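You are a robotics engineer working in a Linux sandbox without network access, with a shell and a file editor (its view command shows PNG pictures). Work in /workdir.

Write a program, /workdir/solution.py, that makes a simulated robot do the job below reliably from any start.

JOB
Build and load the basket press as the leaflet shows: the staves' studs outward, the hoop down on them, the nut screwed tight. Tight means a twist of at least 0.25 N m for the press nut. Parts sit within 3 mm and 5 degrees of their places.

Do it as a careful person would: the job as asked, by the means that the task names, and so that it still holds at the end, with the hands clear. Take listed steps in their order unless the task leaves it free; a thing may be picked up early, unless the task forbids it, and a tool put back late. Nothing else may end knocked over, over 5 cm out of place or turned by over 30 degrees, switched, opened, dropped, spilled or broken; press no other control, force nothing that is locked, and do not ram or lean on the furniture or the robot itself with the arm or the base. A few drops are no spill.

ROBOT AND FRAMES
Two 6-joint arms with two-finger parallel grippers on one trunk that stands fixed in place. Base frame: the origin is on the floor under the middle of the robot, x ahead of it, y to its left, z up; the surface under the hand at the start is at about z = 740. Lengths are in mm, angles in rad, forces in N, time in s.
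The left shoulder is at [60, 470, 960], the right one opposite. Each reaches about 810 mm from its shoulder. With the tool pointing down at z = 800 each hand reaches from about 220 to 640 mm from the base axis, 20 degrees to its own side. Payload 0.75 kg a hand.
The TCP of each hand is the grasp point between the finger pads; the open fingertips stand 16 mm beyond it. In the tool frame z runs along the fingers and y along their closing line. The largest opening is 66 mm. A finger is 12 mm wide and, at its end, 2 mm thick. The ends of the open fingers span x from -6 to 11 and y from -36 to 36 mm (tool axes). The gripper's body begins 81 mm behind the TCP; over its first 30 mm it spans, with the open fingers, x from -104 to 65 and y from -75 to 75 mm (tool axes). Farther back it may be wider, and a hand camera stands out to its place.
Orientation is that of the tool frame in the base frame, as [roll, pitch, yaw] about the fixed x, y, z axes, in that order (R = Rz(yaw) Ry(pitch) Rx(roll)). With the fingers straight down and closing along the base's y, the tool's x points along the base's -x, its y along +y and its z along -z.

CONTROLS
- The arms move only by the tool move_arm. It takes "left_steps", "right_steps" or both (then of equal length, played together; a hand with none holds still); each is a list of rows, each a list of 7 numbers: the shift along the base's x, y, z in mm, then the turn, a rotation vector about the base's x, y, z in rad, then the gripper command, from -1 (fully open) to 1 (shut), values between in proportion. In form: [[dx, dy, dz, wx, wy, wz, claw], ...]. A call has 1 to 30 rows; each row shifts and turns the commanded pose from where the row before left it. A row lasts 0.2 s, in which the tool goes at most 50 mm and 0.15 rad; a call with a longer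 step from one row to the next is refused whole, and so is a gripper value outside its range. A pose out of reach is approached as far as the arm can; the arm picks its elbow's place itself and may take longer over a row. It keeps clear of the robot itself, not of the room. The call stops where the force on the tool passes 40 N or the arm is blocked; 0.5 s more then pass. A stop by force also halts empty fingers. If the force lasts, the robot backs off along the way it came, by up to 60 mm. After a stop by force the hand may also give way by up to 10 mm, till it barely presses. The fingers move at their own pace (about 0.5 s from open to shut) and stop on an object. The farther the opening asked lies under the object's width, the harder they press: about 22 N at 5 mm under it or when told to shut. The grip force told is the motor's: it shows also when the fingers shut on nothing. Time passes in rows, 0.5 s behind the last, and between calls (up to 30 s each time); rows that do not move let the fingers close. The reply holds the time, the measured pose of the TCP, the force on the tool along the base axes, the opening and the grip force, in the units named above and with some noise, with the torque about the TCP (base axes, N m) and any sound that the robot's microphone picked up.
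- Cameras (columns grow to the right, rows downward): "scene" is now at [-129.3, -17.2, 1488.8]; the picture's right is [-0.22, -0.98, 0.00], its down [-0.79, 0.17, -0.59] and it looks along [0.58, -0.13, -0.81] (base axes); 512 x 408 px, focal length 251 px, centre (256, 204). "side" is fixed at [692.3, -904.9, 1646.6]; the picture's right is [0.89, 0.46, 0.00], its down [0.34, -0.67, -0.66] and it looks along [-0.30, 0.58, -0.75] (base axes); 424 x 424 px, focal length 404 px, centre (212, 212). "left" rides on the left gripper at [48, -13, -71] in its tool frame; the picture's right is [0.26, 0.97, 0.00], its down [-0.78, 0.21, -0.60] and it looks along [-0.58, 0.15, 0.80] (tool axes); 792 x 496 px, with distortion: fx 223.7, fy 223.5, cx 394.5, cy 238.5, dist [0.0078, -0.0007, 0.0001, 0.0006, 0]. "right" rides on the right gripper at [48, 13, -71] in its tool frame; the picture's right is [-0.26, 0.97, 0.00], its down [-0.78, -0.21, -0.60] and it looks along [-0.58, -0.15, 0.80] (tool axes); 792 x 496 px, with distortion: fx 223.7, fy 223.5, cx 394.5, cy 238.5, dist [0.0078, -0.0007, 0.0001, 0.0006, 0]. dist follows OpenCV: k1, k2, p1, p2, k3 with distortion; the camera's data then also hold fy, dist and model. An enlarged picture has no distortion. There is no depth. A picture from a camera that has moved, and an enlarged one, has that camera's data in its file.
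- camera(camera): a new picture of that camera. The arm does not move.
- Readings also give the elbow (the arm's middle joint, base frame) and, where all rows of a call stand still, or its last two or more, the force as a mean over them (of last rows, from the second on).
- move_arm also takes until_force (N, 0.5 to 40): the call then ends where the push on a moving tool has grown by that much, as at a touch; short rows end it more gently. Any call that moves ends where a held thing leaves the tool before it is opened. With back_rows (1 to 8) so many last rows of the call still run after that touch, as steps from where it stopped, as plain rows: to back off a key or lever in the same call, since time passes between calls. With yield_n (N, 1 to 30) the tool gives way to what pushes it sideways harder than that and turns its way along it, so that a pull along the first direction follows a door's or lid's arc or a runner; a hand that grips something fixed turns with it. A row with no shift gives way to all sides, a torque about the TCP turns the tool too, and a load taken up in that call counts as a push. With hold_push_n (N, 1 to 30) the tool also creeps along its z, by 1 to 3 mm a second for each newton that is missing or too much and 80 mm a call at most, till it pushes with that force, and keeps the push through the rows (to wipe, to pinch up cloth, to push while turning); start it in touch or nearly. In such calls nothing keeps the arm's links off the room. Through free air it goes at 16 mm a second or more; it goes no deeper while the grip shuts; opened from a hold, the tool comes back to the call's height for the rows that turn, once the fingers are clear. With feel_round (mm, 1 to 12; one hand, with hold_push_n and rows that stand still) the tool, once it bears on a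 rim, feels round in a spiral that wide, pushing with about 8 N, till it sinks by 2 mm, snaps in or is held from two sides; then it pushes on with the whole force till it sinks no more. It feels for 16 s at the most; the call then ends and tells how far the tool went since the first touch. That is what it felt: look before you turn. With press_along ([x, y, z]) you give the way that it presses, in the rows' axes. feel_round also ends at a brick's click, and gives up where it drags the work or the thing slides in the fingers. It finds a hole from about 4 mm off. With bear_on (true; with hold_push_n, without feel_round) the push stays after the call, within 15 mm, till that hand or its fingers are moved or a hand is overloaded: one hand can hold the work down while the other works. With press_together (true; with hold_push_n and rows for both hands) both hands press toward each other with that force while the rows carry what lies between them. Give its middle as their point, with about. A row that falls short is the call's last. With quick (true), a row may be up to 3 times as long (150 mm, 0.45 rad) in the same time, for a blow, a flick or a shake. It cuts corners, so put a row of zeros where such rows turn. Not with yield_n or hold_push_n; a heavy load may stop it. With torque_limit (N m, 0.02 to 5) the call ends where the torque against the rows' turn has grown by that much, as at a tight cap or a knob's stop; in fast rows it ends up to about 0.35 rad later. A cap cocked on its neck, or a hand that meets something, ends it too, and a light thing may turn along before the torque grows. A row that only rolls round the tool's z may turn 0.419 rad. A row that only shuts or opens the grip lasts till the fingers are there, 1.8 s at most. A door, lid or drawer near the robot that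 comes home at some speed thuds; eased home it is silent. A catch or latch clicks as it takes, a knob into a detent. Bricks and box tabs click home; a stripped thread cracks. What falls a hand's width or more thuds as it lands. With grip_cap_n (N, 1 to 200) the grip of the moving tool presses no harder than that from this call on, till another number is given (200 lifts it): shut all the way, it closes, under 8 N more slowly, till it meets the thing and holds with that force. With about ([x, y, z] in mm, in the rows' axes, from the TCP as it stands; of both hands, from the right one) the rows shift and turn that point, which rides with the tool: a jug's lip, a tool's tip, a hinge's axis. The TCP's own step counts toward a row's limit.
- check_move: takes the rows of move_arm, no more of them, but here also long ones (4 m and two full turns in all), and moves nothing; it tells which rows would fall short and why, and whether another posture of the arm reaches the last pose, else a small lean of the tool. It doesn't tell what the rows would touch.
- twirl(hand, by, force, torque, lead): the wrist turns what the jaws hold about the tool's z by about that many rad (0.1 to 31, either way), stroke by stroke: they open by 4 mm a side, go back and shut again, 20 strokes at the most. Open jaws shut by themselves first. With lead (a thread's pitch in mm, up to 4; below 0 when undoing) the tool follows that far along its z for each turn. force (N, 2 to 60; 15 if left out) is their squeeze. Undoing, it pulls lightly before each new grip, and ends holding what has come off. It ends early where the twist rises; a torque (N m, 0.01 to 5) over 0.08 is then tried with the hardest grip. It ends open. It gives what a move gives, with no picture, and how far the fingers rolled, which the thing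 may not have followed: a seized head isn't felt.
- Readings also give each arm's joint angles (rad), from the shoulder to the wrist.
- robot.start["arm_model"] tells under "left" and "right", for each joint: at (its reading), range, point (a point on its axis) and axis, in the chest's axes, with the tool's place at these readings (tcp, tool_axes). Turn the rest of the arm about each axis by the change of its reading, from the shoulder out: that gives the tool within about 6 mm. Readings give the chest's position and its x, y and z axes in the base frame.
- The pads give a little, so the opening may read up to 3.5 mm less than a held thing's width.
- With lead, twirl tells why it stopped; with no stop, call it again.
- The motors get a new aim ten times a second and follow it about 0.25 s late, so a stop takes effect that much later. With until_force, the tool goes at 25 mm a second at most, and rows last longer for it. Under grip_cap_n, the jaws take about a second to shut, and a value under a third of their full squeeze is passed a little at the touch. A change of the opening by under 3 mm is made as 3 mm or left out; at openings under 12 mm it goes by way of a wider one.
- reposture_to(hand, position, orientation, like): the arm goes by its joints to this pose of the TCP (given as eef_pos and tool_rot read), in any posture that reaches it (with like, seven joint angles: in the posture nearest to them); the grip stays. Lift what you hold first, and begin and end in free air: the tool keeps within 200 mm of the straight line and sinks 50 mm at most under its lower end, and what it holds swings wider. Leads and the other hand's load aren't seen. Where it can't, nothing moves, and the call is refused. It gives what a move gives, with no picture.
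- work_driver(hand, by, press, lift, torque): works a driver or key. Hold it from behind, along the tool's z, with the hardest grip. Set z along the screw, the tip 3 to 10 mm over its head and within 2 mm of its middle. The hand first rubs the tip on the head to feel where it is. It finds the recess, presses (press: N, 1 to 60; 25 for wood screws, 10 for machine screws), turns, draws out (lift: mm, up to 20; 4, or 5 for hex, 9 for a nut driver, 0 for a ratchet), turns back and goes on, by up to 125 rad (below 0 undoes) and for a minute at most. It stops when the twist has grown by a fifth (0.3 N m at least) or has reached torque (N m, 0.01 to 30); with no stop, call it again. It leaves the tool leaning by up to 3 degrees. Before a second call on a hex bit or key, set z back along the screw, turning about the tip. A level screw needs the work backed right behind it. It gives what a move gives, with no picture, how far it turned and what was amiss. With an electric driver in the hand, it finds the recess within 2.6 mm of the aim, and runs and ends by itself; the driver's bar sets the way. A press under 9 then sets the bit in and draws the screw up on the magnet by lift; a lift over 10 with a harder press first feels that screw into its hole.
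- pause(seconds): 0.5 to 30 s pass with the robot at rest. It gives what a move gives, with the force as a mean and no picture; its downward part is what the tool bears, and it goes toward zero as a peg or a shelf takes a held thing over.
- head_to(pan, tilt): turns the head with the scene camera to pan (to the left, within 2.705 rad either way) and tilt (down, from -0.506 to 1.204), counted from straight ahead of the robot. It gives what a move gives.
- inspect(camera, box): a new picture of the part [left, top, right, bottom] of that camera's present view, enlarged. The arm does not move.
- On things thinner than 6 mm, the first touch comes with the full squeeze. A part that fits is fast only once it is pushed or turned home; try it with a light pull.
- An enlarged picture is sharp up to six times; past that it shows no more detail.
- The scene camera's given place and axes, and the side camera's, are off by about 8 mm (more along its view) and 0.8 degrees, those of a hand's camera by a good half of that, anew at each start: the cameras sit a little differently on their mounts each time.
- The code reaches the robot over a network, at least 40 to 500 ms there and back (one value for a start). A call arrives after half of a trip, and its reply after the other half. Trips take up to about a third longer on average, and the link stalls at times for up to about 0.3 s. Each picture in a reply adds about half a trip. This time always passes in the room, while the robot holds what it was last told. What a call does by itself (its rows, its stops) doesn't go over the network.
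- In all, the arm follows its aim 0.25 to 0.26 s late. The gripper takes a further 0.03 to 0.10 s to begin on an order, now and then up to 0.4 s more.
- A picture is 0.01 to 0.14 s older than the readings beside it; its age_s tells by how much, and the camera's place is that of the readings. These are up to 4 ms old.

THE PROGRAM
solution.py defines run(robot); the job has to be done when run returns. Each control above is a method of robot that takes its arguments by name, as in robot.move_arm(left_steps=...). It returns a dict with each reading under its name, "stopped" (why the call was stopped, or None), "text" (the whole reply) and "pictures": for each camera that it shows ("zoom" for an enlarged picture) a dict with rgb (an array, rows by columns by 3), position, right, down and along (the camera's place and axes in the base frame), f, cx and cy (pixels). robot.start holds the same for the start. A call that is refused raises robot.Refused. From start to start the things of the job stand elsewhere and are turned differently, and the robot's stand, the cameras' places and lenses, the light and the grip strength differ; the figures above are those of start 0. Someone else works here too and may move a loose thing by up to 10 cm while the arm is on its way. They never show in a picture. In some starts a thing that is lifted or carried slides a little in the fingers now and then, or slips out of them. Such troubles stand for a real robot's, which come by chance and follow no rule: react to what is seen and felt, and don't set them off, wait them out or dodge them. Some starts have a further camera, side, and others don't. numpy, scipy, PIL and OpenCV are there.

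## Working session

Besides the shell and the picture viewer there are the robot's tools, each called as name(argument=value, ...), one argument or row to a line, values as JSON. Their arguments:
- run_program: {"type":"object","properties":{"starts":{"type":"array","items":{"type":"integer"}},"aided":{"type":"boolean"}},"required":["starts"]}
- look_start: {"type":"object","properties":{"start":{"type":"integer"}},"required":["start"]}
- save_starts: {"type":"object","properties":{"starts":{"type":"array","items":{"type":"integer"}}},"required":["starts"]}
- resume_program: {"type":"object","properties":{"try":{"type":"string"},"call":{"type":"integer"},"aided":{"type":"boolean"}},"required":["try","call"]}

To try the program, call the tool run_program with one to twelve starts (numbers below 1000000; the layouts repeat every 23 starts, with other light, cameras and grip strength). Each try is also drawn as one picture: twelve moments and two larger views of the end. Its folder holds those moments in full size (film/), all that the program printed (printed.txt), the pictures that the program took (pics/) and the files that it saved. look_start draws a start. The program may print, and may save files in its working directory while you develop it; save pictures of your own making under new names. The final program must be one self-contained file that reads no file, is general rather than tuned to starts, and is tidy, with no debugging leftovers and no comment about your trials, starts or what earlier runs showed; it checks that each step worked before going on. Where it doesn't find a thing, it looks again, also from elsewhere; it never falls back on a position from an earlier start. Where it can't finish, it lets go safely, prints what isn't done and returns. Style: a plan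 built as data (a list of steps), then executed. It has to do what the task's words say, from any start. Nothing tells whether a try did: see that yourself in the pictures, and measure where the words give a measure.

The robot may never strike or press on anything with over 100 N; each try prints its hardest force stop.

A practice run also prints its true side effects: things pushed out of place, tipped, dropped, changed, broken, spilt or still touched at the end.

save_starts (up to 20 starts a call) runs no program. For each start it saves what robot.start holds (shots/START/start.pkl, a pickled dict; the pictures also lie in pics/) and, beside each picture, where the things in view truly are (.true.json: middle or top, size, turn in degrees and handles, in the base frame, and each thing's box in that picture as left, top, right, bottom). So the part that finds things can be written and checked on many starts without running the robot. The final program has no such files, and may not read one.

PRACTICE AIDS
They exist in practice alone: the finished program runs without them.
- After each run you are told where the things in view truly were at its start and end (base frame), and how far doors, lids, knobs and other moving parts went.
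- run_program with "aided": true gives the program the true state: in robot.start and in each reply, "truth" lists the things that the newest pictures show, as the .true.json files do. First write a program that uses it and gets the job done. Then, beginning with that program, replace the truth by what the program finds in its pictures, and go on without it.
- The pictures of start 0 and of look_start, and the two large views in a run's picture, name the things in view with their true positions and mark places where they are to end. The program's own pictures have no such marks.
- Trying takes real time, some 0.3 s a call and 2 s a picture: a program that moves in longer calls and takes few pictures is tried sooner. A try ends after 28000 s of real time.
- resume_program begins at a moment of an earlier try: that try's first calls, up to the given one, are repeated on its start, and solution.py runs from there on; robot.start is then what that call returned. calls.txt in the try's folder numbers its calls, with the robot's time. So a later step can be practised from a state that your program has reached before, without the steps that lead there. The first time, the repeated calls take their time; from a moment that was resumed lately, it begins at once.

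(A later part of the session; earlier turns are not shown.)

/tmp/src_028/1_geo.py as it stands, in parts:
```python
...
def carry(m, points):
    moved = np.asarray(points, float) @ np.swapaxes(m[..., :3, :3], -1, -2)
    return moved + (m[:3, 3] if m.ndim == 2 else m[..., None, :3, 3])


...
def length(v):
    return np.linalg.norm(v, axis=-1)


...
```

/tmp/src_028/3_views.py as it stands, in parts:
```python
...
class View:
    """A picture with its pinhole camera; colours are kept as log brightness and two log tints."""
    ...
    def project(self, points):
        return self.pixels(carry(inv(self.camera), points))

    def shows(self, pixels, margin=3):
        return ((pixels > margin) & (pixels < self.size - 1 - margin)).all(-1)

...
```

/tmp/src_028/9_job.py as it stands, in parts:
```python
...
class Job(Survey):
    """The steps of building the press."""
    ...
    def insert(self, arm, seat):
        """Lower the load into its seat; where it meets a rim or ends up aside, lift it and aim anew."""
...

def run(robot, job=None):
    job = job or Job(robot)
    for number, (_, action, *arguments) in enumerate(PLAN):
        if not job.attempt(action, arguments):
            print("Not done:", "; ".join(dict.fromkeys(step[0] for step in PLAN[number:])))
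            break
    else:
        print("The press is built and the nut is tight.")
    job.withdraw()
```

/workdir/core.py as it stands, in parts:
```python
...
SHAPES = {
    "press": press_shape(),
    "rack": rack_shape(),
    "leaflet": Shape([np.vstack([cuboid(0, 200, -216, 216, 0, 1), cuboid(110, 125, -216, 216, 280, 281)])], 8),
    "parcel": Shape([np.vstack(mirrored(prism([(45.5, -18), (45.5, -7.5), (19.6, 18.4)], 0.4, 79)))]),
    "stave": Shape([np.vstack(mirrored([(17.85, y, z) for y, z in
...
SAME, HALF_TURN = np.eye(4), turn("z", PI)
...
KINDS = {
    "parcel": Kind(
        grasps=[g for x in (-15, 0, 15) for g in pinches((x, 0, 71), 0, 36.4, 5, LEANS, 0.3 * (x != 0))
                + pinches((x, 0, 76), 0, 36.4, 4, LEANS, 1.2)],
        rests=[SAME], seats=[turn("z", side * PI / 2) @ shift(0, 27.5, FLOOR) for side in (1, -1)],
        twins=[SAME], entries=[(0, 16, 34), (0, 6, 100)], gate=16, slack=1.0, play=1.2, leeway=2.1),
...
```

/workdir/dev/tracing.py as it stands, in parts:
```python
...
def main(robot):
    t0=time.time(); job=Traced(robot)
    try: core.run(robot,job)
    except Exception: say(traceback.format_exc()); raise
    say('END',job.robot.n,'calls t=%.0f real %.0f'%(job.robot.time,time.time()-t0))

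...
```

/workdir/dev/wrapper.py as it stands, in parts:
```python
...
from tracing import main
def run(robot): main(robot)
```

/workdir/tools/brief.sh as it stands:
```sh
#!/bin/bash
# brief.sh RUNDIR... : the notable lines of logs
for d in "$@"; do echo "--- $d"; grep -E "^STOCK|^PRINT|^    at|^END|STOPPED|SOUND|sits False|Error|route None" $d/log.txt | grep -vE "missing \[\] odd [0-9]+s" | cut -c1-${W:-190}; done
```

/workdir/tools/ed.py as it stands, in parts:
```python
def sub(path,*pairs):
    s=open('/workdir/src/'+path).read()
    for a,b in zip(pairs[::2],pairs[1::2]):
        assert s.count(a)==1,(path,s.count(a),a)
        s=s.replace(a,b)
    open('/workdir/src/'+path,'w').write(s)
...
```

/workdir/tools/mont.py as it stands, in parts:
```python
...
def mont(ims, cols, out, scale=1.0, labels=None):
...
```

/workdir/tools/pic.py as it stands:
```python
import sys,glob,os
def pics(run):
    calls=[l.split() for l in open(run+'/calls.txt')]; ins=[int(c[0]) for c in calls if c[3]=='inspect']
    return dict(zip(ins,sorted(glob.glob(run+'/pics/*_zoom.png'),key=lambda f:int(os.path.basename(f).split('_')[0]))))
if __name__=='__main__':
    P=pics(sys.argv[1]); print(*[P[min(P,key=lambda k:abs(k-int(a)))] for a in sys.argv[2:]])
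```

```bash
cd /workdir && ls runs | tail -5 && tools/brief.sh runs/032_* && grep -n -B5 -A6 -E "STOPPED.*held|has left the" runs/032_start114/log.txt | cut -c1-200; grep -n -B4 -A5 "STOPPED.*held" runs/032_start115/log.txt | cut -c1-200
```

```text
031_start112
032_start113
032_start114
032_start115
032_start116
--- runs/032_start113
   STOPPED 735 stopped in row 9 (right hand): the torque grew by the amount asked; the commanded pose is now the measured one
   STOPPED 770 stopped in row 7 (right hand): the torque grew by the amount asked; the commanded pose is now the measured one
PRINT The press is built and the nut is tight.
END 779 calls t=1525 real 933
--- runs/032_start114
STOCK 1 9 views missing [] odd block[ 682. -546.  736.]~block[ 6. 10. -4.  0. -0.  0.] 47s
   STOPPED 225 stopped in row 9 (right hand): the held thing left the tool; the commanded pose is now the measured one
   SOUND 225 heard: thud
PRINT Trouble: the right arm was stopped on its way: stopped in row 9 (right hand): the held thing left the tool; the commanded pose is now the measured one
    at sweep < deliver < carry_out < fill < attempt
STOCK 2 9 views missing [] odd stave[ 544. -186.  740.]~stave[-48.  11.   0.   0.   0.  -1.] 27s
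   STOPPED 613 stopped in row 20 (right hand): the held thing left the tool; the commanded pose is now the measured one
PRINT Trouble: the right arm was stopped on its way: stopped in row 20 (right hand): the held thing left the tool; the commanded pose is now the measured one
    at sweep < deliver < carry_out < fill < attempt
STOCK 3 9 views missing [] odd block[ 412. -586.  739.]~block[ -82.    1.   -1.   -0.    0. -115.] 20s
   STOPPED 685 stopped in row 5 (right hand): the held thing left the tool; the commanded pose is now the measured one
PRINT Trouble: the block has left the fingers
    at in_hand < pick < carry_out < fill < attempt
   STOPPED 891 stopped in row 9 (right hand): the torque grew by the amount asked; the commanded pose is now the measured one
PRINT The press is built and the nut is tight.
END 904 calls t=1933 real 1199
--- runs/032_start115
   STOPPED 282 stopped in row 6 (left hand): the held thing left the tool; the commanded pose is now the measured one
PRINT Trouble: the left arm was stopped on its way: stopped in row 6 (left hand): the held thing left the tool; the commanded pose is now the measured one
    at sweep < deliver < carry_out < fill < attempt
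STOCK 2 9 views missing [] odd stave[325. 245. 741.]~stave[46. 25.  1. -0.  0.  2.] 23s
   STOPPED 695 stopped in row 12 (right hand): the torque grew by the amount asked; the commanded pose is now the measured one
PRINT The press is built and the nut is tight.
END 711 calls t=1415 real 889
--- runs/032_start116
PRINT Trouble: a block is not where it was
    at pick < carry_out < fill < attempt
STOCK 2 9 views missing [] odd block[ 225. -543.  740.]~block[ 30. -54.   0.  -0.  -0. 179.] 11s
   STOPPED 737 stopped in row 22 (right hand): the torque grew by the amount asked; the commanded pose is now the measured one
PRINT The press is built and the nut is tight.
END 749 calls t=1723 real 982
91-## 217 fill stave 5 t=488
92-== 217 stave 0 right from [ 585. -157.  740.] to [434. -96. 790.] more 0 cost 0.9 w 10 pad [ 0.  0. 92.] lean 15 swivel 0.00 0 1.1s
93-   219 locate 0.76/141 [-0.  -0.5  0.7 -0.3  0.2  0.7]
94-      grip 222 w 8.8 F [-6.3 -4.   0. ]
95-   224 in_hand 0.65/117 [-0.2  0.8 -0.9  0.2  0.   0.1]
96:   STOPPED 225 stopped in row 9 (right hand): the held thing left the tool; the commanded pose is now the measured one
97-   SOUND 225 heard: thud
98-PRINT Trouble: the right arm was stopped on its way: stopped in row 9 (right hand): the held thing left the tool; the commanded pose is now the measured one
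99-    at sweep < deliver < carry_out < fill < attempt
100-STOCK 2 9 views missing [] odd stave[ 544. -186.  740.]~stave[-48.  11.   0.   0.   0.  -1.] 27s
101-== 265 stave 0 right from [ 544. -186.  740.] to [434. -96. 790.] more 0 cost 1.2 w 10 pad [ 0.  0. 92.] lean 1 swivel 0.00 0 2.1s
102-   269 locate 0.74/197 [ 0.5 -0.1  0.8 -0.1 -0.   0.4]
--
268-## 603 fill block 1 t=1238
269-== 603 block 0 right from [ 381. -515.  739.] to [ 434. -132.  882.] more 0 cost 1.2 w 26 pad [ 0. 21. 24.] lean 1 swivel 0.00 0 1.0s
270-   607 locate 0.71/143 [-0.9  0.5  0.7 -0.   0.3 -0.1]
271-      grip 610 w 24.8 F [0.7 0.3 4.6]
272-   612 in_hand 0.75/109 [ 0.1  0.5 -0.7 -0.5 -1.2 -0.2]
273:   STOPPED 613 stopped in row 20 (right hand): the held thing left the tool; the commanded pose is now the measured one
274-PRINT Trouble: the right arm was stopped on its way: stopped in row 20 (right hand): the held thing left the tool; the commanded pose is now the measured one
275-    at sweep < deliver < carry_out < fill < attempt
276-STOCK 3 9 views missing [] odd block[ 412. -586.  739.]~block[ -82.    1.   -1.   -0.    0. -115.] 20s
277-== 653 block 0 right from [ 412. -586.  739.] to [ 434. -132.  882.] more 0 cost 1.2 w 26 pad [  0. -21.  24.] lean 1 swivel 0.00 0 0.8s
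278-   657 locate 0.76/144 [-0.5 -0.  -0.  -0.1 -0.2  0.4]
279-      grip 660 w 24.8 F [-1.8 -0.2  1.5]
--
288-      sits True [-1.1 -0.7  0.   0.   0.  -0.1]
289-## 677 fill block 0 t=1397
290-== 677 block 1 right from [ 680. -543.  739.] to [ 434. -174.  882.] more 0 cost 1.3 w 26 pad [ 0. 21. 24.] lean 15 swivel 0.00 0 0.7s
291-   680 locate 0.73/180 [ 1.1  2.   0.3  0.2 -0.5  0.7]
292-      grip 684 w 24.8 F [-5.  -0.1  0.2]
293:   STOPPED 685 stopped in row 5 (right hand): the held thing left the tool; the commanded pose is now the measured one
294:PRINT Trouble: the block has left the fingers
295-    at in_hand < pick < carry_out < fill < attempt
296-STOCK 4 9 views missing [] odd 18s
297-== 725 block 1 right from [ 680. -544.  738.] to [ 434. -174.  882.] more 0 cost 1.4 w 26 pad [ 0. 21. 24.] lean 15 swivel 0.00 0 0.4s
298-   730 locate 0.74/149 [-0.3  4.   1.6 -0.3  0.1  0.5]
299-      grip 733 w 24.8 F [-5.2  0.5  0.8]
300-   735 in_hand 0.78/81 [ 0.3 -0.5  0.4  0.6  0.1 -0.4]
128-== 273 stave 4 left from [306. 296. 740.] to [320.  40. 740.] more 1 cost 2.7 w 10 pad [ 0.  0. 92.] lean 1 swivel 0.00 0 2.1s
129-   276 locate 0.70/189 [-0.1 -0.5  0.3 -0.  -0.3  0.3]
130-      grip 279 w 8.9 F [0.4 0.  2.8]
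131-   281 in_hand 0.71/163 [-0.3  0.2  0.7  0.3  0.4 -0. ]
132:   STOPPED 282 stopped in row 6 (left hand): the held thing left the tool; the commanded pose is now the measured one
133-PRINT Trouble: the left arm was stopped on its way: stopped in row 6 (left hand): the held thing left the tool; the commanded pose is now the measured one
134-    at sweep < deliver < carry_out < fill < attempt
135-STOCK 2 9 views missing [] odd stave[325. 245. 741.]~stave[46. 25.  1. -0.  0.  2.] 23s
136-== 323 stave 4 left from [325. 245. 741.] to [ 240. -120.  740.] more 1 cost 2.8 w 10 pad [ 0.  0. 92.] lean 15 swivel 0.00 0 2.3s
137-   326 locate 0.73/134 [-0.  -3.4 -0.2 -0.2 -0.2  0.2]
```

```bash
cd /workdir && cat tools/build.sh tools/ed.py && cat tools/smoke.py | head -70 && python3 - <<'E'
import sys; sys.path.insert(0,'tools')
from ed import *
sub('src/9_job.py','def run(robot, job=None):\n    job = job or Job(robot)\n','def run(robot):\n    job = Job(robot)\n')
sub('dev/tracing.py','    try: core.run(robot,job)\n','    core.Job=lambda robot:job\n    try: core.run(robot)\n')
E
tools/build.sh; grep -n "core.run\|run(" tools/*.py dev/tracing.py | head; awk 'length>120' core.py | wc -l; grep -A40 "STOPPED 930" runs/030_start108/log.txt | tail -22 | cut -c1-120; tail -12 runs/030_start108/log.txt | cut -c1-120; grep -A45 "STOPPED 735" runs/032_start113/log.txt | cut -c1-70
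```

```text
#!/bin/bash
cd /workdir && cat src/[0-9]*.py > core.py
def sub(path,*pairs):
    s=open('/workdir/src/'+path).read()
    for a,b in zip(pairs[::2],pairs[1::2]):
        assert s.count(a)==1,(path,s.count(a),a)
        s=s.replace(a,b)
    open('/workdir/src/'+path,'w').write(s)
def between(path,a,b,new):
    s=open('/workdir/src/'+path).read(); i=s.index(a); j=s.index(b,i+1) if b else len(s)
    open('/workdir/src/'+path,'w').write(s[:i]+new+s[j:])
"""Run the job from a state dump on an ideal robot with grey pictures; fits are forced to succeed."""
import sys; sys.path[:0]=['/workdir/tools']
from offl import *
from scipy.spatial.transform import Rotation
class Fake:
    class Refused(Exception): pass
    def __init__(s,job): s.job=job; s.cmd={a.name:a.chain(a.aim)[2] for a in job.arms}; s.n=0
    def reply(s):
        r={'stopped':None}
        for a in s.job.arms:
            q=a.unfold(s.cmd[a.name]); T=a.chain(q+a.lag.at(q,0))[2]; fr=sys._getframe(3).f_code.co_name
            w=a.opening if a.opening>0 else a.load.grasp.width if a.load else s.next
            r.update({a.name+'_tool_rot':Rotation.from_matrix(T[:3,:3]).as_euler('xyz'),a.name+'_eef_pos':T[:3,3],a.name+'_gripper_width':w,a.name+'_ft_force':[0,0,0],a.name+'_ft_torque':[0,0,s.torque]})
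        return r
    next=26; torque=0
    def move_arm(s,**k):
        s.n+=1
        for n in('left','right'):
            R=np.array(k.get(n+'_steps',np.zeros((0,7)))); assert len(R)<=30
            for r in R:
                assert length(r[:3])<=50 and length(r[3:6])<=.15 and abs(r[6])<=1,r
                T=s.cmd[n].copy(); T[:3,3]+=r[:3]; T[:3,:3]=Rotation.from_rotvec(r[3:6]).as_matrix()@T[:3,:3]; s.cmd[n]=T
        r=s.reply()
        if 'torque_limit' in k and [t for t in s.job.things if t.kind=='nut'][0].where[2,3]<BENCH+NUT_HOME+8: r['stopped']='torque'; s.torque=1
        return r
    def inspect(s,camera,box):
        s.n+=1; c=getattr(s.job,camera); z=c.size[0]/(box[2]-box[0]); T=c.told
        return {'pictures':{'zoom':dict(rgb=np.full((*c.size[::-1],3),100,np.uint8),f=c.f*z,cx=(c.centre[0]-box[0])*z,cy=(c.centre[1]-box[1])*z,right=T[:3,0],down=T[:3,1],along=T[:3,2],position=T[:3,3])}}
def forced(name):
    f=getattr(core,name)
    def g(*a,**k):
        fit=f(*a,**k); return fit._replace(motion=np.eye(4),share=.8,count=150)
    setattr(core,name,g)
if __name__=='__main__':
    forced('align'); forced('hunt'); core.facing=lambda v,t,*a:t.where
    job=state(sys.argv[1],int(sys.argv[2])); job.robot=Fake(job); t0=time.time()
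    job.take_stock=lambda:None
    pick=job.pick
    def p(m): job.robot.next=KINDS[m.thing.kind].grasps[m.grasp].width; r=pick(m); job.robot.next=26; return r
    job.pick=p
    core.PLAN[:]=core.PLAN[3:]
    core.run(None,job); print(job.robot.n,'calls %.0fs'%(time.time()-t0))
tools/smoke.py:42:    core.run(None,job); print(job.robot.n,'calls %.0fs'%(time.time()-t0))
dev/tracing.py:137:    try: core.run(robot,job)
6
      twist 948 q6 0.371 aim 0.423 T 0.35 z 934.8 F [2.1 0.6 1.8]
      twist 949 q6 0.390 aim 0.438 T 0.31 z 934.7 F [-0.3 -1.1  0.5]
      twist 950 q6 0.407 aim 0.453 T 0.29 z 934.7 F [2.4 1.1 1.8]
      twist 951 q6 0.427 aim 0.468 T 0.30 z 934.8 F [-0.5 -1.4 -0.2]
      twist 952 q6 0.433 aim 0.483 T 0.32 z 934.8 F [1.9 0.9 1.2]
      twist 953 q6 0.453 aim 0.498 T 0.29 z 934.9 F [-3.  -3.3 -3.3]
      twist 954 q6 0.463 aim 0.513 T 0.39 z 934.8 F [1.8 0.3 1.6]
      twist 955 q6 0.474 aim 0.528 T 0.41 z 934.8 F [-3.6 -2.3 -2.1]
   961 locate 0.46/232 [-0.3  0.4  0.1 -0.2 -0.1  3.6]
      grip 966 w 25.6 F [1.  1.  4.8]
   STOPPED 967 stopped in row 7 (right hand): the torque grew by the amount asked; the commanded pose is now the measure
      twist 967 q6 0.235 aim 0.235 T 0.02 z 933.1 F [2.2 1.5 1.2]
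      twist 968 q6 0.234 aim 0.250 T 0.13 z 933.2 F [ 0.  -0.3 -0.5]
      twist 969 q6 0.234 aim 0.265 T 0.21 z 933.2 F [ 0.6  0.  -1.1]
      twist 970 q6 0.239 aim 0.280 T 0.37 z 933.3 F [ 0.1 -0.5 -0.9]
      twist 971 q6 0.243 aim 0.295 T 0.37 z 933.3 F [ 0.  -0.2 -1.6]
      twist 972 q6 0.263 aim 0.310 T 0.39 z 933.3 F [-0.3 -1.3 -2.4]
      twist 973 q6 0.280 aim 0.325 T 0.36 z 933.1 F [5.1 1.9 2.7]
      twist 974 q6 0.297 aim 0.340 T 0.35 z 933.2 F [5.2 3.4 4.5]
      twist 975 q6 0.310 aim 0.355 T 0.34 z 933.3 F [ 3.9  2.4 -0.1]
      twist 976 q6 0.328 aim 0.370 T 0.37 z 933.3 F [ 1.  -0.1 -4.6]
      twist 977 q6 0.335 aim 0.385 T 0.37 z 933.3 F [ 2.   1.5 -2.3]
      twist 972 q6 0.263 aim 0.310 T 0.39 z 933.3 F [-0.3 -1.3 -2.4]
      twist 973 q6 0.280 aim 0.325 T 0.36 z 933.1 F [5.1 1.9 2.7]
      twist 974 q6 0.297 aim 0.340 T 0.35 z 933.2 F [5.2 3.4 4.5]
      twist 975 q6 0.310 aim 0.355 T 0.34 z 933.3 F [ 3.9  2.4 -0.1]
      twist 976 q6 0.328 aim 0.370 T 0.37 z 933.3 F [ 1.  -0.1 -4.6]
      twist 977 q6 0.335 aim 0.385 T 0.37 z 933.3 F [ 2.   1.5 -2.3]
      twist 978 q6 0.351 aim 0.400 T 0.41 z 933.4 F [ 1.9  0.6 -1.8]
      twist 979 q6 0.367 aim 0.415 T 0.44 z 933.4 F [ 3.1  1.  -1.9]
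      twist 980 q6 0.370 aim 0.430 T 0.50 z 933.4 F [-0.2 -0.8 -2. ]
      twist 981 q6 0.377 aim 0.445 T 0.63 z 933.4 F [ 1.1 -0.4 -1.7]
PRINT The press is built and the nut is tight.
END 985 calls t=1880 real 1193
   STOPPED 735 stopped in row 9 (right hand): the torque grew by the a
      twist 735 q6 -0.745 aim -0.745 T -0.27 z 934.2 F [1.9 1.7 1.3]
      twist 736 q6 -0.749 aim -0.730 T -0.23 z 934.1 F [1.5 2.5 1.4]
      twist 737 q6 -0.749 aim -0.715 T -0.06 z 934.2 F [2.4 2.3 1.5]
      twist 738 q6 -0.749 aim -0.700 T 0.07 z 934.2 F [0.5 1.8 0.2]
      twist 739 q6 -0.749 aim -0.685 T 0.16 z 934.2 F [0.6 0.8 0. ]
      twist 740 q6 -0.746 aim -0.670 T 0.25 z 934.2 F [-1.2 -0.5 -3.7]
      twist 741 q6 -0.741 aim -0.655 T 0.38 z 934.2 F [-0.5 -1.2 -3.5]
      twist 742 q6 -0.734 aim -0.640 T 0.44 z 934.2 F [-0.3 -1.2 -4.2]
      twist 743 q6 -0.726 aim -0.625 T 0.47 z 934.2 F [-0.6 -1.9 -5.7]
      twist 744 q6 -0.718 aim -0.610 T 0.52 z 934.2 F [2.8 0.1 2.8]
      twist 745 q6 -0.700 aim -0.595 T 0.50 z 934.2 F [3.5 1.  3.3]
      twist 746 q6 -0.677 aim -0.580 T 0.50 z 934.2 F [-0.9 -0.6 -2.7]
      twist 747 q6 -0.667 aim -0.565 T 0.48 z 934.2 F [3.  2.2 2.9]
      twist 748 q6 -0.647 aim -0.550 T 0.48 z 934.2 F [4.  1.7 3.9]
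      twist 749 q6 -0.627 aim -0.535 T 0.42 z 934.2 F [3.2 2.1 1.7]
      twist 750 q6 -0.608 aim -0.520 T 0.46 z 934.2 F [ 2.  -0.1  0. ]
      twist 751 q6 -0.598 aim -0.505 T 0.47 z 934.2 F [ 0.7 -1.2 -3. ]
      twist 752 q6 -0.578 aim -0.490 T 0.43 z 934.2 F [2.7 0.8 1.9]
      twist 753 q6 -0.565 aim -0.475 T 0.39 z 934.2 F [-0.1 -0.7 -2.5]
      twist 754 q6 -0.547 aim -0.460 T 0.41 z 934.2 F [0.1 0.3 0.4]
      twist 755 q6 -0.533 aim -0.445 T 0.42 z 934.2 F [0.3 0.4 2.5]
      twist 756 q6 -0.509 aim -0.430 T 0.42 z 934.2 F [-1.7 -2.  -2.1]
      twist 757 q6 -0.500 aim -0.415 T 0.37 z 934.2 F [-1.7 -2.3 -4.3]
      twist 758 q6 -0.481 aim -0.400 T 0.34 z 934.2 F [2.2 0.3 1.1]
      twist 759 q6 -0.465 aim -0.385 T 0.35 z 934.2 F [ 0.8 -1.7 -4.4]
      twist 760 q6 -0.447 aim -0.370 T 0.34 z 934.2 F [-0.7 -2.3 -4.8]
   765 locate 0.51/238 [-0.  -0.1  0.3 -0.1 -0.1  1.5]
      grip 769 w 25.4 F [1.5 0.7 2.8]
   STOPPED 770 stopped in row 7 (right hand): the torque grew by the a
      twist 770 q6 -0.695 aim -0.695 T 0.05 z 933.1 F [0.8 0.3 1.7]
      twist 771 q6 -0.695 aim -0.680 T 0.13 z 933.1 F [-1.7 -1.8 -1.7]
      twist 772 q6 -0.695 aim -0.665 T 0.20 z 933.1 F [-1.2 -0.7 -3.8]
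      twist 773 q6 -0.695 aim -0.650 T 0.36 z 933.2 F [ 0.4 -0.3 -1.9]
      twist 774 q6 -0.690 aim -0.635 T 0.46 z 933.2 F [-1.2 -1.3 -4.6]
      twist 775 q6 -0.687 aim -0.620 T 0.56 z 933.2 F [ 3.6 -0.6  0.6]
PRINT The press is built and the nut is tight.
END 779 calls t=1525 real 933Traceback (most recent call last):
  File "<stdin>", line 3, in <module>
  File "/workdir/tools/ed.py", line 2, in sub
    s=open('/workdir/src/'+path).read()
      ~~~~^^^^^^^^^^^^^^^^^^^^^^
FileNotFoundError: [Errno 2] No such file or directory: '/workdir/src/src/9_job.py'
```

```bash
cd /workdir && python3 - <<'E'
import sys; sys.path.insert(0,'tools')
from ed import *
sub('9_job.py','def run(robot, job=None):\n    job = job or Job(robot)\n','def run(robot):\n    job = Job(robot)\n')
sub('../dev/tracing.py','    try: core.run(robot,job)\n','    core.Job=lambda robot:job\n    try: core.run(robot)\n')
sub('../tools/smoke.py','core.run(None,job)','core.Job=lambda r:job; core.run(None)')
E
tools/build.sh; grep -n "Job\." dev/tracing.py | head -3; awk 'length>120 {print FILENAME": "FNR": "length}' src/*.py; cp core.py solution.py; cp core.py dev/core_baseline.py; python3 -c "import solution"; tail -12 solution.py
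```

```text
72:    s.dump(); t0=time.time(); m,more=Job.choose(s,loose,seat,*a); kind=loose[0].kind
79:    n=s.robot.n; r=Job.settle(s,arm,tool,*a,**k)
110:    wrapfit.quiet=True; pan=Job.panorama
src/2_parts.py: 71: 126
src/2_parts.py: 118: 121
src/4_find.py: 84: 124
src/6_rig.py: 18: 122
src/9_job.py: 56: 122
src/9_job.py: 259: 123
]


def run(robot):
    job = Job(robot)
    for number, (_, action, *arguments) in enumerate(PLAN):
        if not job.attempt(action, arguments):
            print("Not done:", "; ".join(dict.fromkeys(step[0] for step in PLAN[number:])))
            break
    else:
        print("The press is built and the nut is tight.")
    job.withdraw()
```

run_program(
  starts=[117,118,119,121],
)

```text
start 117: the program ran to its end; ended at 1365 s after 717 calls; force stops 0; side effects: none; picture: runs/033_start117/film.png
truly, at the start (base frame, mm): oak stave middle [526.0, -136.0, 792.0], turned -91.0 degrees; oak stave middle [277.0, -167.0, 792.0], turned -70.0 degrees; oak stave middle [291.0, -299.0, 792.0], turned 4.0 degrees; oak stave middle [580.0, -49.0, 792.0], turned -110.0 degrees; oak stave middle [698.0, 110.0, 792.0], turned 126.0 degrees; oak stave middle [598.0, -263.0, 792.0], turned -117.0 degrees; oak stave middle [463.0, 213.0, 792.0], turned -68.0 degrees; oak stave middle [320.0, -135.0, 792.0], turned 103.0 degrees; iron hoop middle [530.0, -430.0, 748.0], turned 88.0 degrees; pomace parcel middle [338.0, -25.0, 780.0], turned -84.0 degrees; half board middle [300.0, -380.0, 753.0], turned -103.0 degrees; press block middle [532.0, -581.0, 753.0], turned 88.0 degrees; pomace parcel middle [310.0, 216.0, 780.0], turned -96.0 degrees; half board middle [394.0, -552.0, 753.0], turned -108.0 degrees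; press block middle [453.0, -714.0, 753.0], turned -121.0 degrees; press nut middle [260.0, 55.0, 756.0], turned -123.0 degrees
truly, at the end (base frame, mm): oak stave middle [472.0, -208.0, 842.0], turned 135.0 degrees; oak stave middle [388.0, -208.0, 842.0], turned -135.0 degrees; oak stave middle [430.0, -191.0, 842.0], turned 180.0 degrees; oak stave middle [430.0, -310.0, 842.0], turned 0.0 degrees; oak stave middle [388.0, -292.0, 842.0], turned -45.0 degrees; oak stave middle [489.0, -250.0, 842.0], turned 90.0 degrees; oak stave middle [370.0, -250.0, 842.0], turned -89.0 degrees; oak stave middle [472.0, -292.0, 842.0], turned 45.0 degrees; iron hoop middle [430.0, -250.0, 872.0], turned -90.0 degrees; pomace parcel middle [457.0, -250.0, 830.0], turned -89.0 degrees; half board middle [457.0, -249.0, 883.0], turned -90.0 degrees; press block middle [430.0, -229.0, 895.0], turned -90.0 degrees; pomace parcel middle [402.0, -250.0, 830.0], turned 90.0 degrees; half board middle [405.0, -250.0, 883.0], turned 90.0 degrees; press block middle [431.0, -271.0, 895.0], turned -90.0 degrees; press nut middle [430.0, -250.0, 924.0], turned -163.0 degrees
The press is built and the nut is tight.

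start 118: the program ran to its end; ended at 1647 s after 725 calls; force stops 0; side effects: none; picture: runs/033_start118/film.png
truly, at the start (base frame, mm): oak stave middle [636.0, -87.0, 792.0], turned -159.0 degrees; oak stave middle [552.0, -137.0, 792.0], turned -20.0 degrees; oak stave middle [718.0, 103.0, 792.0], turned -14.0 degrees; oak stave middle [619.0, -296.0, 792.0], turned 135.0 degrees; oak stave middle [593.0, -183.0, 792.0], turned -168.0 degrees; oak stave middle [607.0, 16.0, 792.0], turned 102.0 degrees; oak stave middle [372.0, 128.0, 792.0], turned 5.0 degrees; oak stave middle [360.0, -287.0, 792.0], turned -100.0 degrees; iron hoop middle [584.0, -495.0, 748.0], turned -84.0 degrees; pomace parcel middle [338.0, 46.0, 780.0], turned -137.0 degrees; half board middle [388.0, -430.0, 753.0], turned -8.0 degrees; press block middle [396.0, -719.0, 753.0], turned 83.0 degrees; pomace parcel middle [420.0, 215.0, 780.0], turned -57.0 degrees; half board middle [409.0, -570.0, 753.0], turned 153.0 degrees; press block middle [506.0, -718.0, 753.0], turned 39.0 degrees; press nut middle [377.0, -117.0, 756.0], turned -89.0 degrees
truly, at the end (base frame, mm): oak stave middle [438.0, -208.0, 842.0], turned -135.0 degrees; oak stave middle [522.0, -292.0, 842.0], turned 45.0 degrees; oak stave middle [421.0, -250.0, 842.0], turned -90.0 degrees; oak stave middle [480.0, -191.0, 842.0], turned 180.0 degrees; oak stave middle [540.0, -250.0, 842.0], turned 90.0 degrees; oak stave middle [439.0, -292.0, 842.0], turned -45.0 degrees; oak stave middle [480.0, -310.0, 842.0], turned 0.0 degrees; oak stave middle [523.0, -208.0, 842.0], turned 135.0 degrees; iron hoop middle [482.0, -250.0, 872.0], turned 90.0 degrees; pomace parcel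 middle [507.0, -252.0, 830.0], turned -90.0 degrees; half board middle [456.0, -249.0, 883.0], turned 90.0 degrees; press block middle [480.0, -228.0, 895.0], turned 90.0 degrees; pomace parcel middle [452.0, -250.0, 830.0], turned 90.0 degrees; half board middle [507.0, -249.0, 883.0], turned -90.0 degrees; press block middle [481.0, -272.0, 895.0], turned -90.0 degrees; press nut middle [480.0, -250.0, 924.0], turned -163.0 degrees
The press is built and the nut is tight.

start 119: the program ran to its end; ended at 1763 s after 826 calls; force stops 0; side effects: none; picture: runs/033_start119/film.png
truly, at the start (base frame, mm): oak stave middle [555.0, 30.0, 792.0], turned -64.0 degrees; oak stave middle [414.0, -272.0, 792.0], turned -86.0 degrees; oak stave middle [538.0, -91.0, 792.0], turned -174.0 degrees; oak stave middle [269.0, 245.0, 792.0], turned -174.0 degrees; oak stave middle [330.0, -55.0, 799.0], turned 64.0 degrees; oak stave middle [268.0, 36.0, 792.0], turned 170.0 degrees; oak stave middle [555.0, 248.0, 792.0], turned -59.0 degrees; oak stave middle [482.0, -265.0, 792.0], turned -47.0 degrees; iron hoop middle [437.0, -461.0, 748.0], turned -88.0 degrees; pomace parcel middle [455.0, -40.0, 780.0], turned 148.0 degrees; half board middle [258.0, -217.0, 753.0], turned 56.0 degrees; press block middle [460.0, -648.0, 753.0], turned -52.0 degrees; pomace parcel middle [330.0, 221.0, 780.0], turned -102.0 degrees; half board middle [283.0, -376.0, 753.0], turned -116.0 degrees; press block middle [238.0, -484.0, 753.0], turned 48.0 degrees; press nut middle [239.0, 126.0, 756.0], turned 1.0 degrees
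truly, at the end (base frame, mm): oak stave middle [321.0, -150.0, 842.0], turned -90.0 degrees; oak stave middle [380.0, -91.0, 842.0], turned 180.0 degrees; oak stave middle [338.0, -108.0, 842.0], turned -135.0 degrees; oak stave middle [338.0, -192.0, 842.0], turned -45.0 degrees; oak stave middle [422.0, -192.0, 842.0], turned 45.0 degrees; oak stave middle [439.0, -150.0, 842.0], turned 90.0 degrees; oak stave middle [380.0, -210.0, 842.0], turned 0.0 degrees; oak stave middle [422.0, -108.0, 842.0], turned 135.0 degrees; iron hoop middle [380.0, -149.0, 872.0], turned 90.0 degrees; pomace parcel middle [407.0, -150.0, 830.0], turned -90.0 degrees; half board middle [354.0, -149.0, 883.0], turned 90.0 degrees; press block middle [381.0, -170.0, 895.0], turned 90.0 degrees; pomace parcel middle [352.0, -149.0, 830.0], turned 89.0 degrees; half board middle [406.0, -149.0, 883.0], turned -90.0 degrees; press block middle [379.0, -129.0, 895.0], turned 90.0 degrees; press nut middle [380.0, -150.0, 924.0], turned -159.0 degrees
Trouble: the left arm was stopped on its way: stopped in row 21 (left hand): the held thing left the tool; the commanded pose is now the measured one
The press is built and the nut is tight.

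start 121: the program ran to its end; ended at 1558 s after 781 calls; force stops 0; side effects: none; picture: runs/033_start121/film.png
truly, at the start (base frame, mm): oak stave middle [604.0, 101.0, 792.0], turned -113.0 degrees; oak stave middle [575.0, -106.0, 792.0], turned 119.0 degrees; oak stave middle [602.0, 298.0, 792.0], turned 23.0 degrees; oak stave middle [585.0, 157.0, 792.0], turned 156.0 degrees; oak stave middle [521.0, -22.0, 792.0], turned -165.0 degrees; oak stave middle [358.0, 74.0, 792.0], turned -165.0 degrees; oak stave middle [345.0, 133.0, 792.0], turned -134.0 degrees; oak stave middle [614.0, -174.0, 747.0], turned -108.0 degrees; iron hoop middle [510.0, -323.0, 748.0], turned -77.0 degrees; pomace parcel middle [336.0, -6.0, 780.0], turned 85.0 degrees; half board middle [365.0, -305.0, 753.0], turned -84.0 degrees; press block middle [254.0, -431.0, 753.0], turned -38.0 degrees; pomace parcel middle [348.0, 245.0, 780.0], turned 73.0 degrees; half board middle [344.0, -471.0, 753.0], turned -110.0 degrees; press block middle [582.0, -625.0, 753.0], turned 65.0 degrees; press nut middle [289.0, -241.0, 756.0], turned -87.0 degrees
truly, at the end (base frame, mm): oak stave middle [371.0, -150.0, 842.0], turned -90.0 degrees; oak stave middle [430.0, -209.0, 842.0], turned 0.0 degrees; oak stave middle [472.0, -192.0, 842.0], turned 45.0 degrees; oak stave middle [388.0, -108.0, 842.0], turned -135.0 degrees; oak stave middle [472.0, -108.0, 842.0], turned 135.0 degrees; oak stave middle [489.0, -150.0, 842.0], turned 90.0 degrees; oak stave middle [430.0, -90.0, 842.0], turned 180.0 degrees; oak stave middle [388.0, -192.0, 842.0], turned -45.0 degrees; iron hoop middle [430.0, -151.0, 872.0], turned -90.0 degrees; pomace parcel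 middle [458.0, -151.0, 830.0], turned -90.0 degrees; half board middle [406.0, -150.0, 883.0], turned 90.0 degrees; press block middle [431.0, -172.0, 895.0], turned -90.0 degrees; pomace parcel middle [403.0, -148.0, 830.0], turned 90.0 degrees; half board middle [456.0, -151.0, 883.0], turned -90.0 degrees; press block middle [431.0, -128.0, 895.0], turned -90.0 degrees; press nut middle [430.0, -150.0, 924.0], turned 17.0 degrees
Trouble: the left arm was stopped on its way: stopped in row 7 (left hand): the held thing left the tool; the commanded pose is now the measured one
The press is built and the nut is tight.
```

```bash
cd /workdir && cp -r src /tmp/src_033 && cp -r src dev/src_033 && cat tools/stock.py tools/offl.py tools/mont.py && ls runs/029_start101 | grep -vE "^o[0-9]" | tr '\n' ' '
```

```text
import sys; sys.path.insert(0,'/workdir/dev')
import harness; from harness import *
def unpack(d): return View(cv2.imdecode(d['png'],1),d['f'],d['centre'],d['camera'],d['screens'])
def load(path):
    d=pickle.load(open(path,'rb')); return [unpack(v) for v in d['views']],[(SHAPES[k],w) for k,w in d['known']],d['wanted']

def odd(things,lay):
    T=truth_things(lay); o=[]
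    for t in things:
        u=min(T,key=lambda u:length(u.frame()[:3,3]-t.frame()[:3,3])); e=six(inv(u.where)@t.where); sym=t.kind in('hoop','block','nut')
        if u.kind!=t.kind or length(e[:3])>12 or min(abs(e[5]),abs(abs(e[5])-180) if sym else 999)>4: o.append('%s%s~%s%s'%(t.kind,t.where[:3,3].round(),u.kind,e.round()))
    return o
if __name__=='__main__':
    for path in sys.argv[1:]:
        V,K,W=load(path); t0=time.time(); things,missing=inventory(V,K,W,K[0][1][1,3])
        print(path,len(V),missing,*odd(things,int(path.split('start')[1].split('/')[0])%23),'%.0fs'%(time.time()-t0),flush=True)
        cv2.imwrite('/tmp/stock.jpg',overlay(V[0],K+[t.body() for t in things]))
    import resource; print('MB',resource.getrusage(resource.RUSAGE_SELF).ru_maxrss//1024)
"""Offline: a job from a state dump, and views from saved pictures."""
import sys,json; sys.path[:0]=['/workdir/dev','/workdir/tools']
from harness import *
from pic import pics
def state(run,call):
    class U(pickle.Unpickler):
        def persistent_load(self,k): return SHAPES.get(k)
    f=max((f for f in glob.glob(run+'/state_*.pkl') if int(f.split('_')[-2])<=call),key=lambda f:int(f.split('_')[-2]))
    job=Job.__new__(Job); job.__dict__.update(U(open(f,"rb")).load())
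    for a in job.arms: a.tried=list(a.tried)
    return job
def view_at(job,arm,run,call,width):
    P=pics(run); f=P[min(P,key=lambda k:abs(k-call))]; d=json.load(open(f[:-4]+'.json'))
    arm.told=camera_pose({k:np.array(d[k]) for k in('right','down','along','position')}); arm.q=arm.unfold(arm.told@inv(arm.mount)); arm.width=width
    return View(cv2.imread(f)[...,::-1].copy(),d['f'],(d['cx']-.5,d['cy']-.5),arm.place(arm.told,arm.error),arm.screens(1.5)[:2])
import sys, numpy as np, cv2
def mont(ims, cols, out, scale=1.0, labels=None):
    ims=[cv2.imread(i) if isinstance(i,str) else i for i in ims]
    ims=[cv2.resize(i,None,fx=scale,fy=scale,interpolation=cv2.INTER_AREA if scale<1 else cv2.INTER_CUBIC) for i in ims]
    h=max(i.shape[0] for i in ims); w=max(i.shape[1] for i in ims)
    rows=(len(ims)+cols-1)//cols
    M=np.zeros((rows*h,cols*w,3),np.uint8)
    for k,i in enumerate(ims):
        r,c=divmod(k,cols); M[r*h:r*h+i.shape[0],c*w:c*w+i.shape[1]]=i
        if labels: cv2.putText(M,str(labels[k]),(c*w+4,r*h+16),0,0.55,(0,255,255),2)
    cv2.imwrite(out,M)
if __name__=='__main__':
    mont(sys.argv[4:],int(sys.argv[2]),sys.argv[1],float(sys.argv[3]),[s.split('/')[-1][:-4] for s in sys.argv[4:]])
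calls.txt drop0.jpg drop0.pkl drop1.jpg drop1.pkl drop2.jpg drop2.pkl drop3.jpg drop3.pkl drop4.jpg drop4.pkl film film.png log.txt pan.pkl pics printed.txt solution.py state_0000_0.0.pkl state_0010_8.8.pkl state_0061_190.8.pkl state_0099_261.1.pkl state_0110_316.6.pkl state_0120_346.0.pkl state_0129_369.4.pkl state_0170_436.1.pkl state_0182_462.6.pkl state_0185_467.2.pkl state_0195_494.6.pkl state_0204_519.5.pkl state_0242_582.1.pkl state_0251_606.2.pkl state_0261_632.4.pkl state_0264_637.2.pkl state_0273_662.1.pkl state_0311_724.7.pkl state_0315_743.2.pkl state_0318_748.7.pkl state_0329_771.9.pkl state_0337_788.3.pkl state_0378_853.6.pkl state_0380_859.7.pkl state_0383_865.3.pkl state_0392_885.1.pkl state_0434_952.4.pkl stock1.jpg stock1.pkl 
```

View /workdir/runs/033_start119/film.png

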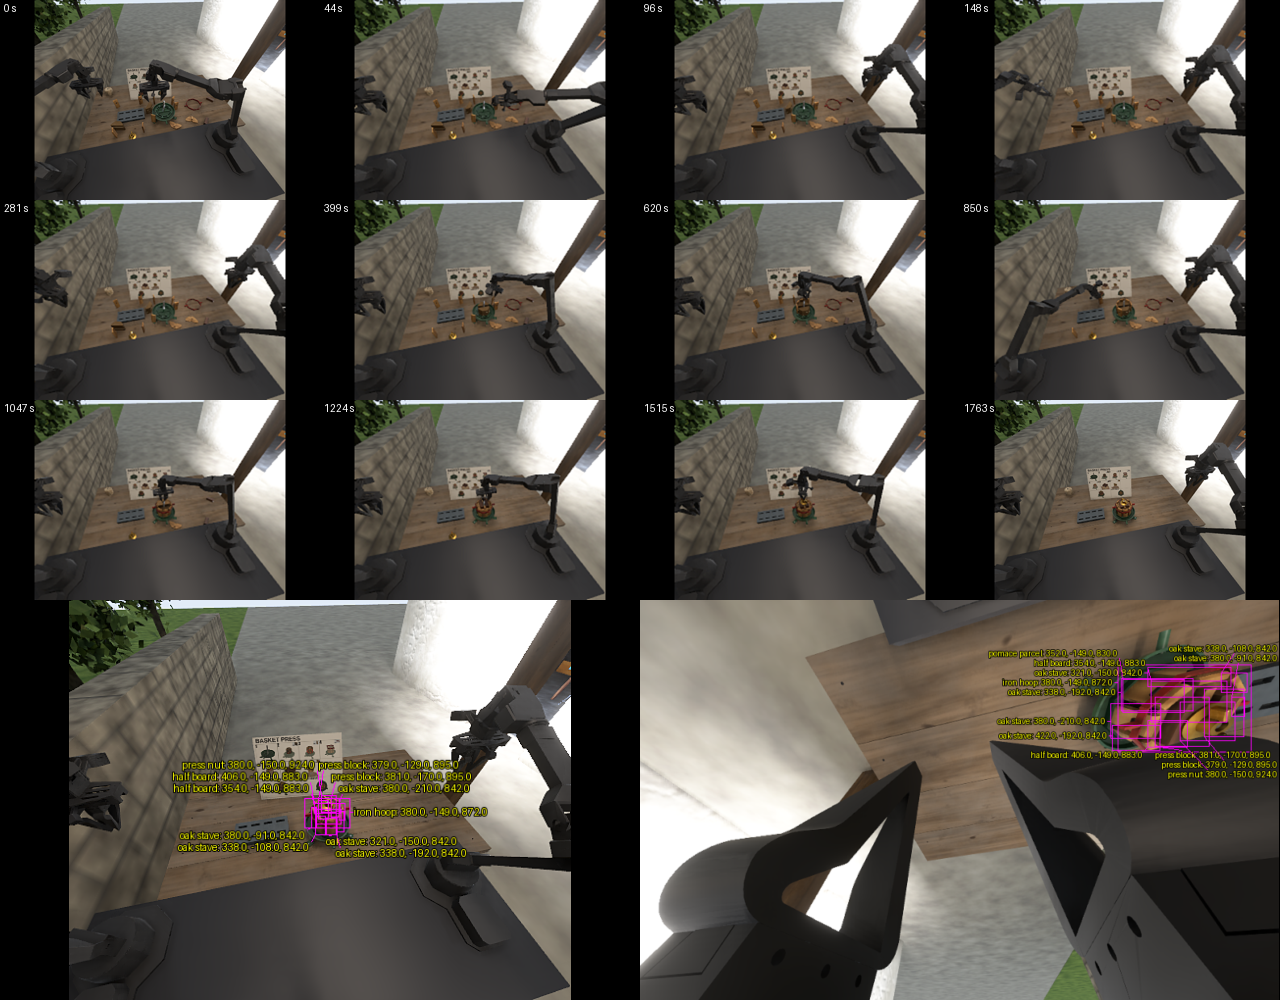

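```bash
cd /workdir && cat > tools/dropinfo.py <<'E'
import sys; sys.path[:0]=['/workdir/dev','/workdir/tools']
from harness import *
def unpack(d): return View(cv2.imdecode(d['png'],1),d['f'],d['centre'],d['camera'],d['screens'])
def load(s,i):
    d=pickle.load(open(f'/workdir/runs/029_start{s}/drop{i}.pkl','rb')); d['views']=[unpack(v) for v in d['views']]; return d
def strays(d):
    o=[]
    for t in d['truth']:
        k=t['name'].split()[1]; c=np.array(t['centre'])
        if k in KINDS and not any(kk==k and length(carry(w,SHAPES[k].middle)-c)<12 for kk,w in d['things']): o.append((k,c,t.get('tilt',0),t))
    return o
if __name__=='__main__':
    for s in (52,54,101,102):
        d=load(s,4); print(s,'press',d['fixtures'][0][1][:2,3].round(),'rack',d['fixtures'][1][1][:2,3].round())
        for k,c,tilt,t in strays(d):
            g=min((w for kk,w in d['gone'] if kk==k),key=lambda w:length(w[:2,3]-c[:2]),default=SAME)
            print('   ',k,c.round(),'tilt',round(tilt),'yaw',round(t['yaw']),'foot',t['foot_top_z'],'from',g[:3,3].round(),'d %.0f'%length(g[:2,3]-c[:2]))
E
python3 tools/dropinfo.py
```

```text
52 press [ 430. -149.] rack [480. 131.]
    stave [455.  16. 771.] tilt 90 yaw 138 foot [764.0, 779.0] from [425.  15. 839.] d 30
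    stave [505. -40. 792.] tilt 0 yaw -165 foot [740.0, 844.0] from [498. -46. 906.] d 9
    stave [327. 139. 746.] tilt 86 yaw -163 foot [735.0, 757.0] from [425.  15. 839.] d 158
    stave [384. 185. 746.] tilt 86 yaw 162 foot [735.0, 757.0] from [425.  15. 839.] d 175
    stave [ 575. -200.  747.] tilt 90 yaw -72 foot [740.0, 755.0] from [ 552. -229.  943.] d 37
    hoop [ 516. -344.  748.] tilt 0 yaw -77 foot [740.0, 756.0] from [ 513. -351.  835.] d 8
    board [ 365. -307.  753.] tilt 0 yaw -83 foot [740.0, 767.0] from [ 366. -307.  812.] d 1
    block [ 412. -108.  819.] tilt 0 yaw 88 foot [806.0, 832.0] from [ 427. -114.  922.] d 16
    parcel [362.  51. 767.] tilt 90 yaw 20 foot [722.0, 812.0] from [379. -51. 993.] d 103
    board [ 458. -402.  754.] tilt 178 yaw -81 foot [739.0, 769.0] from [ 478. -326.  881.] d 79
    block [ 596. -456.  753.] tilt 0 yaw 35 foot [740.0, 766.0] from [ 589. -383.  908.] d 73
    nut [ 279. -251.  756.] tilt 0 yaw -82 foot [740.0, 772.0] from [ 289. -240.  800.] d 14
54 press [428. -51.] rack [480. 229.]
    stave [597. 382. 792.] tilt 0 yaw -80 foot [740.0, 844.0] from [595. 113. 913.] d 269
    stave [240. -15. 746.] tilt 86 yaw -61 foot [735.0, 757.0] from [286.  35. 860.] d 68
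    stave [615. -64. 747.] tilt 90 yaw -55 foot [740.0, 755.0] from [ 551. -110.  895.] d 79
    stave [349.  79.   7.] tilt 90 yaw 134 foot [0.0, 15.0] from [390. 143. 817.] d 76
    stave [606. 109. 792.] tilt 0 yaw 131 foot [740.0, 844.0] from [595. 113. 913.] d 12
    stave [ 273. -206.  792.] tilt 0 yaw 90 foot [740.0, 844.0] from [ 262. -186.  774.] d 23
    stave [418.  90. 773.] tilt 109 yaw -90 foot [739.0, 808.0] from [390. 143. 817.] d 60
    hoop [ 543. -265.  748.] tilt 0 yaw 82 foot [740.0, 756.0] from [ 535. -241.  911.] d 25
    parcel [253. 464. 758.] tilt 90 yaw 2 foot [740.0, 777.0] from [ 246.  391. 1032.] d 73
    board [ 216. -523.  753.] tilt 0 yaw -91 foot [740.0, 767.0] from [ 252. -520. 1090.] d 36
    block [ 469. -567.  753.] tilt 90 yaw -106 foot [740.0, 766.0] from [ 453. -447.  864.] d 122
    parcel [249. 252. 758.] tilt 90 yaw 141 foot [740.0, 777.0] from [285. 297. 860.] d 58
    board [ 397. -321.  753.] tilt 0 yaw 125 foot [740.0, 767.0] from [ 392. -323.  843.] d 5
    block [ 475. -181.  753.] tilt 90 yaw -73 foot [740.0, 766.0] from [ 423.  -33. 1002.] d 157
    nut [320. -30. 756.] tilt 124 yaw -169 foot [721.0, 791.0] from [410. -39. 989.] d 91
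101 press [ 477. -154.] rack [528. 126.]
    stave [ 506. -124.  813.] tilt 90 yaw -112 foot [806.0, 821.0] from [422. -99. 834.] d 88
    stave [ 276. -117.  746.] tilt 86 yaw -95 foot [735.0, 757.0] from [400. -91. 890.] d 127
    stave [ 684. -151.  746.] tilt 86 yaw 112 foot [735.0, 757.0] from [422. -99. 834.] d 267
    stave [345.  51. 758.] tilt 90 yaw -172 foot [740.0, 776.0] from [400. -91. 890.] d 153
    stave [663. 217. 792.] tilt 0 yaw -39 foot [740.0, 844.0] from [649. 190. 776.] d 30
    stave [420.  27. 746.] tilt 86 yaw 160 foot [735.0, 757.0] from [400. -91. 890.] d 120
    stave [574. 270. 792.] tilt 0 yaw -2 foot [740.0, 844.0] from [543. 214. 812.] d 64
    hoop [ 538. -324.  748.] tilt 0 yaw 48 foot [740.0, 756.0] from [ 518. -287.  970.] d 42
    parcel [365. -76. 762.] tilt 93 yaw -23 foot [740.0, 785.0] from [385. -61. 951.] d 25
    board [ 316. -207.  753.] tilt 0 yaw 127 foot [740.0, 767.0] from [ 325. -205.  986.] d 9
    block [445. -12. 757.] tilt 90 yaw -101 foot [740.0, 773.0] from [ 465. -109.  981.] d 99
    parcel [261. 122. 758.] tilt 90 yaw 51 foot [740.0, 777.0] from [317. 105. 921.] d 58
    board [ 611. -201.  753.] tilt 0 yaw 98 foot [740.0, 767.0] from [ 519. -159.  911.] d 101
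    block [ 383. -354.  753.] tilt 0 yaw 160 foot [740.0, 766.0] from [ 402. -332.  893.] d 29
    nut [ 421. -125.  818.] tilt 90 yaw -101 foot [784.0, 853.0] from [ 477. -154.  949.] d 63
102 press [ 428. -147.] rack [476. 133.]
    stave [578. 186. 756.] tilt 76 yaw -100 foot [735.0, 776.0] from [561.  85. 875.] d 102
    stave [274. 190. 792.] tilt 0 yaw -68 foot [740.0, 844.0] from [271. 128. 788.] d 62
    stave [ 458. -115.  830.] tilt 49 yaw -35 foot [787.0, 872.0] from [409. -98. 896.] d 52
    stave [ 566. -180.  746.] tilt 86 yaw 121 foot [735.0, 757.0] from [409. -98. 896.] d 177
    stave [340.  35. 758.] tilt 90 yaw 57 foot [740.0, 776.0] from [279.  61. 810.] d 66
    stave [545. 320. 792.] tilt 0 yaw -14 foot [740.0, 844.0] from [539. 327. 810.] d 9
    hoop [ 477. -257.  802.] tilt 15 yaw -67 foot [770.0, 834.0] from [ 426. -148.  927.] d 120
    parcel [ 545. -299.  758.] tilt 90 yaw -57 foot [740.0, 777.0] from [ 471. -140. 1014.] d 176
    board [ 281. -193.  765.] tilt 90 yaw -19 foot [740.0, 790.0] from [ 304. -153.  870.] d 46
    block [ 456. -274.  753.] tilt 90 yaw 134 foot [740.0, 766.0] from [ 443. -222.  900.] d 53
    parcel [374. 228. 780.] tilt 0 yaw 74 foot [740.0, 820.0] from [367. 210. 836.] d 19
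    board [ 336. -625.  753.] tilt 0 yaw 133 foot [740.0, 767.0] from [ 349. -610.  840.] d 20
    block [ 522. -578.  753.] tilt 0 yaw -18 foot [740.0, 766.0] from [ 531. -547.  846.] d 32
    nut [228. -16. 756.] tilt 124 yaw 139 foot [721.0, 791.0] from [ 362. -112.  959.] d 165
```

```bash
cd /workdir && python3 - <<'E'
import sys; sys.path[:0]=['/workdir/dev','/workdir/tools']
from dropinfo import *
from mont import mont
ims=[]
for s,i in ((101,2),(54,2),(102,2)):
    d=load(s,i)
    for k,c,tilt,t in strays(d):
        if k=='parcel' and tilt>30:
            vs=[v for v in d['views'][1:] if v.shows(v.project(c),60)]
            vs=sorted(vs,key=lambda v:length(v.camera[:3,3]-c))[:3]
            for v in vs:
                u,w=v.project(c).astype(int); r=int(75*v.f/carry(inv(v.camera),c)[2]); im=v.rgb[max(0,w-r):w+r,max(0,u-r):u+r,::-1]
                ims.append(cv2.resize(np.clip(im*(120/np.median(im)),0,255).astype(np.uint8),(240,240),interpolation=cv2.INTER_CUBIC))
mont(ims,6,'/tmp/m.jpg')
E
```

```text
(no output)
```

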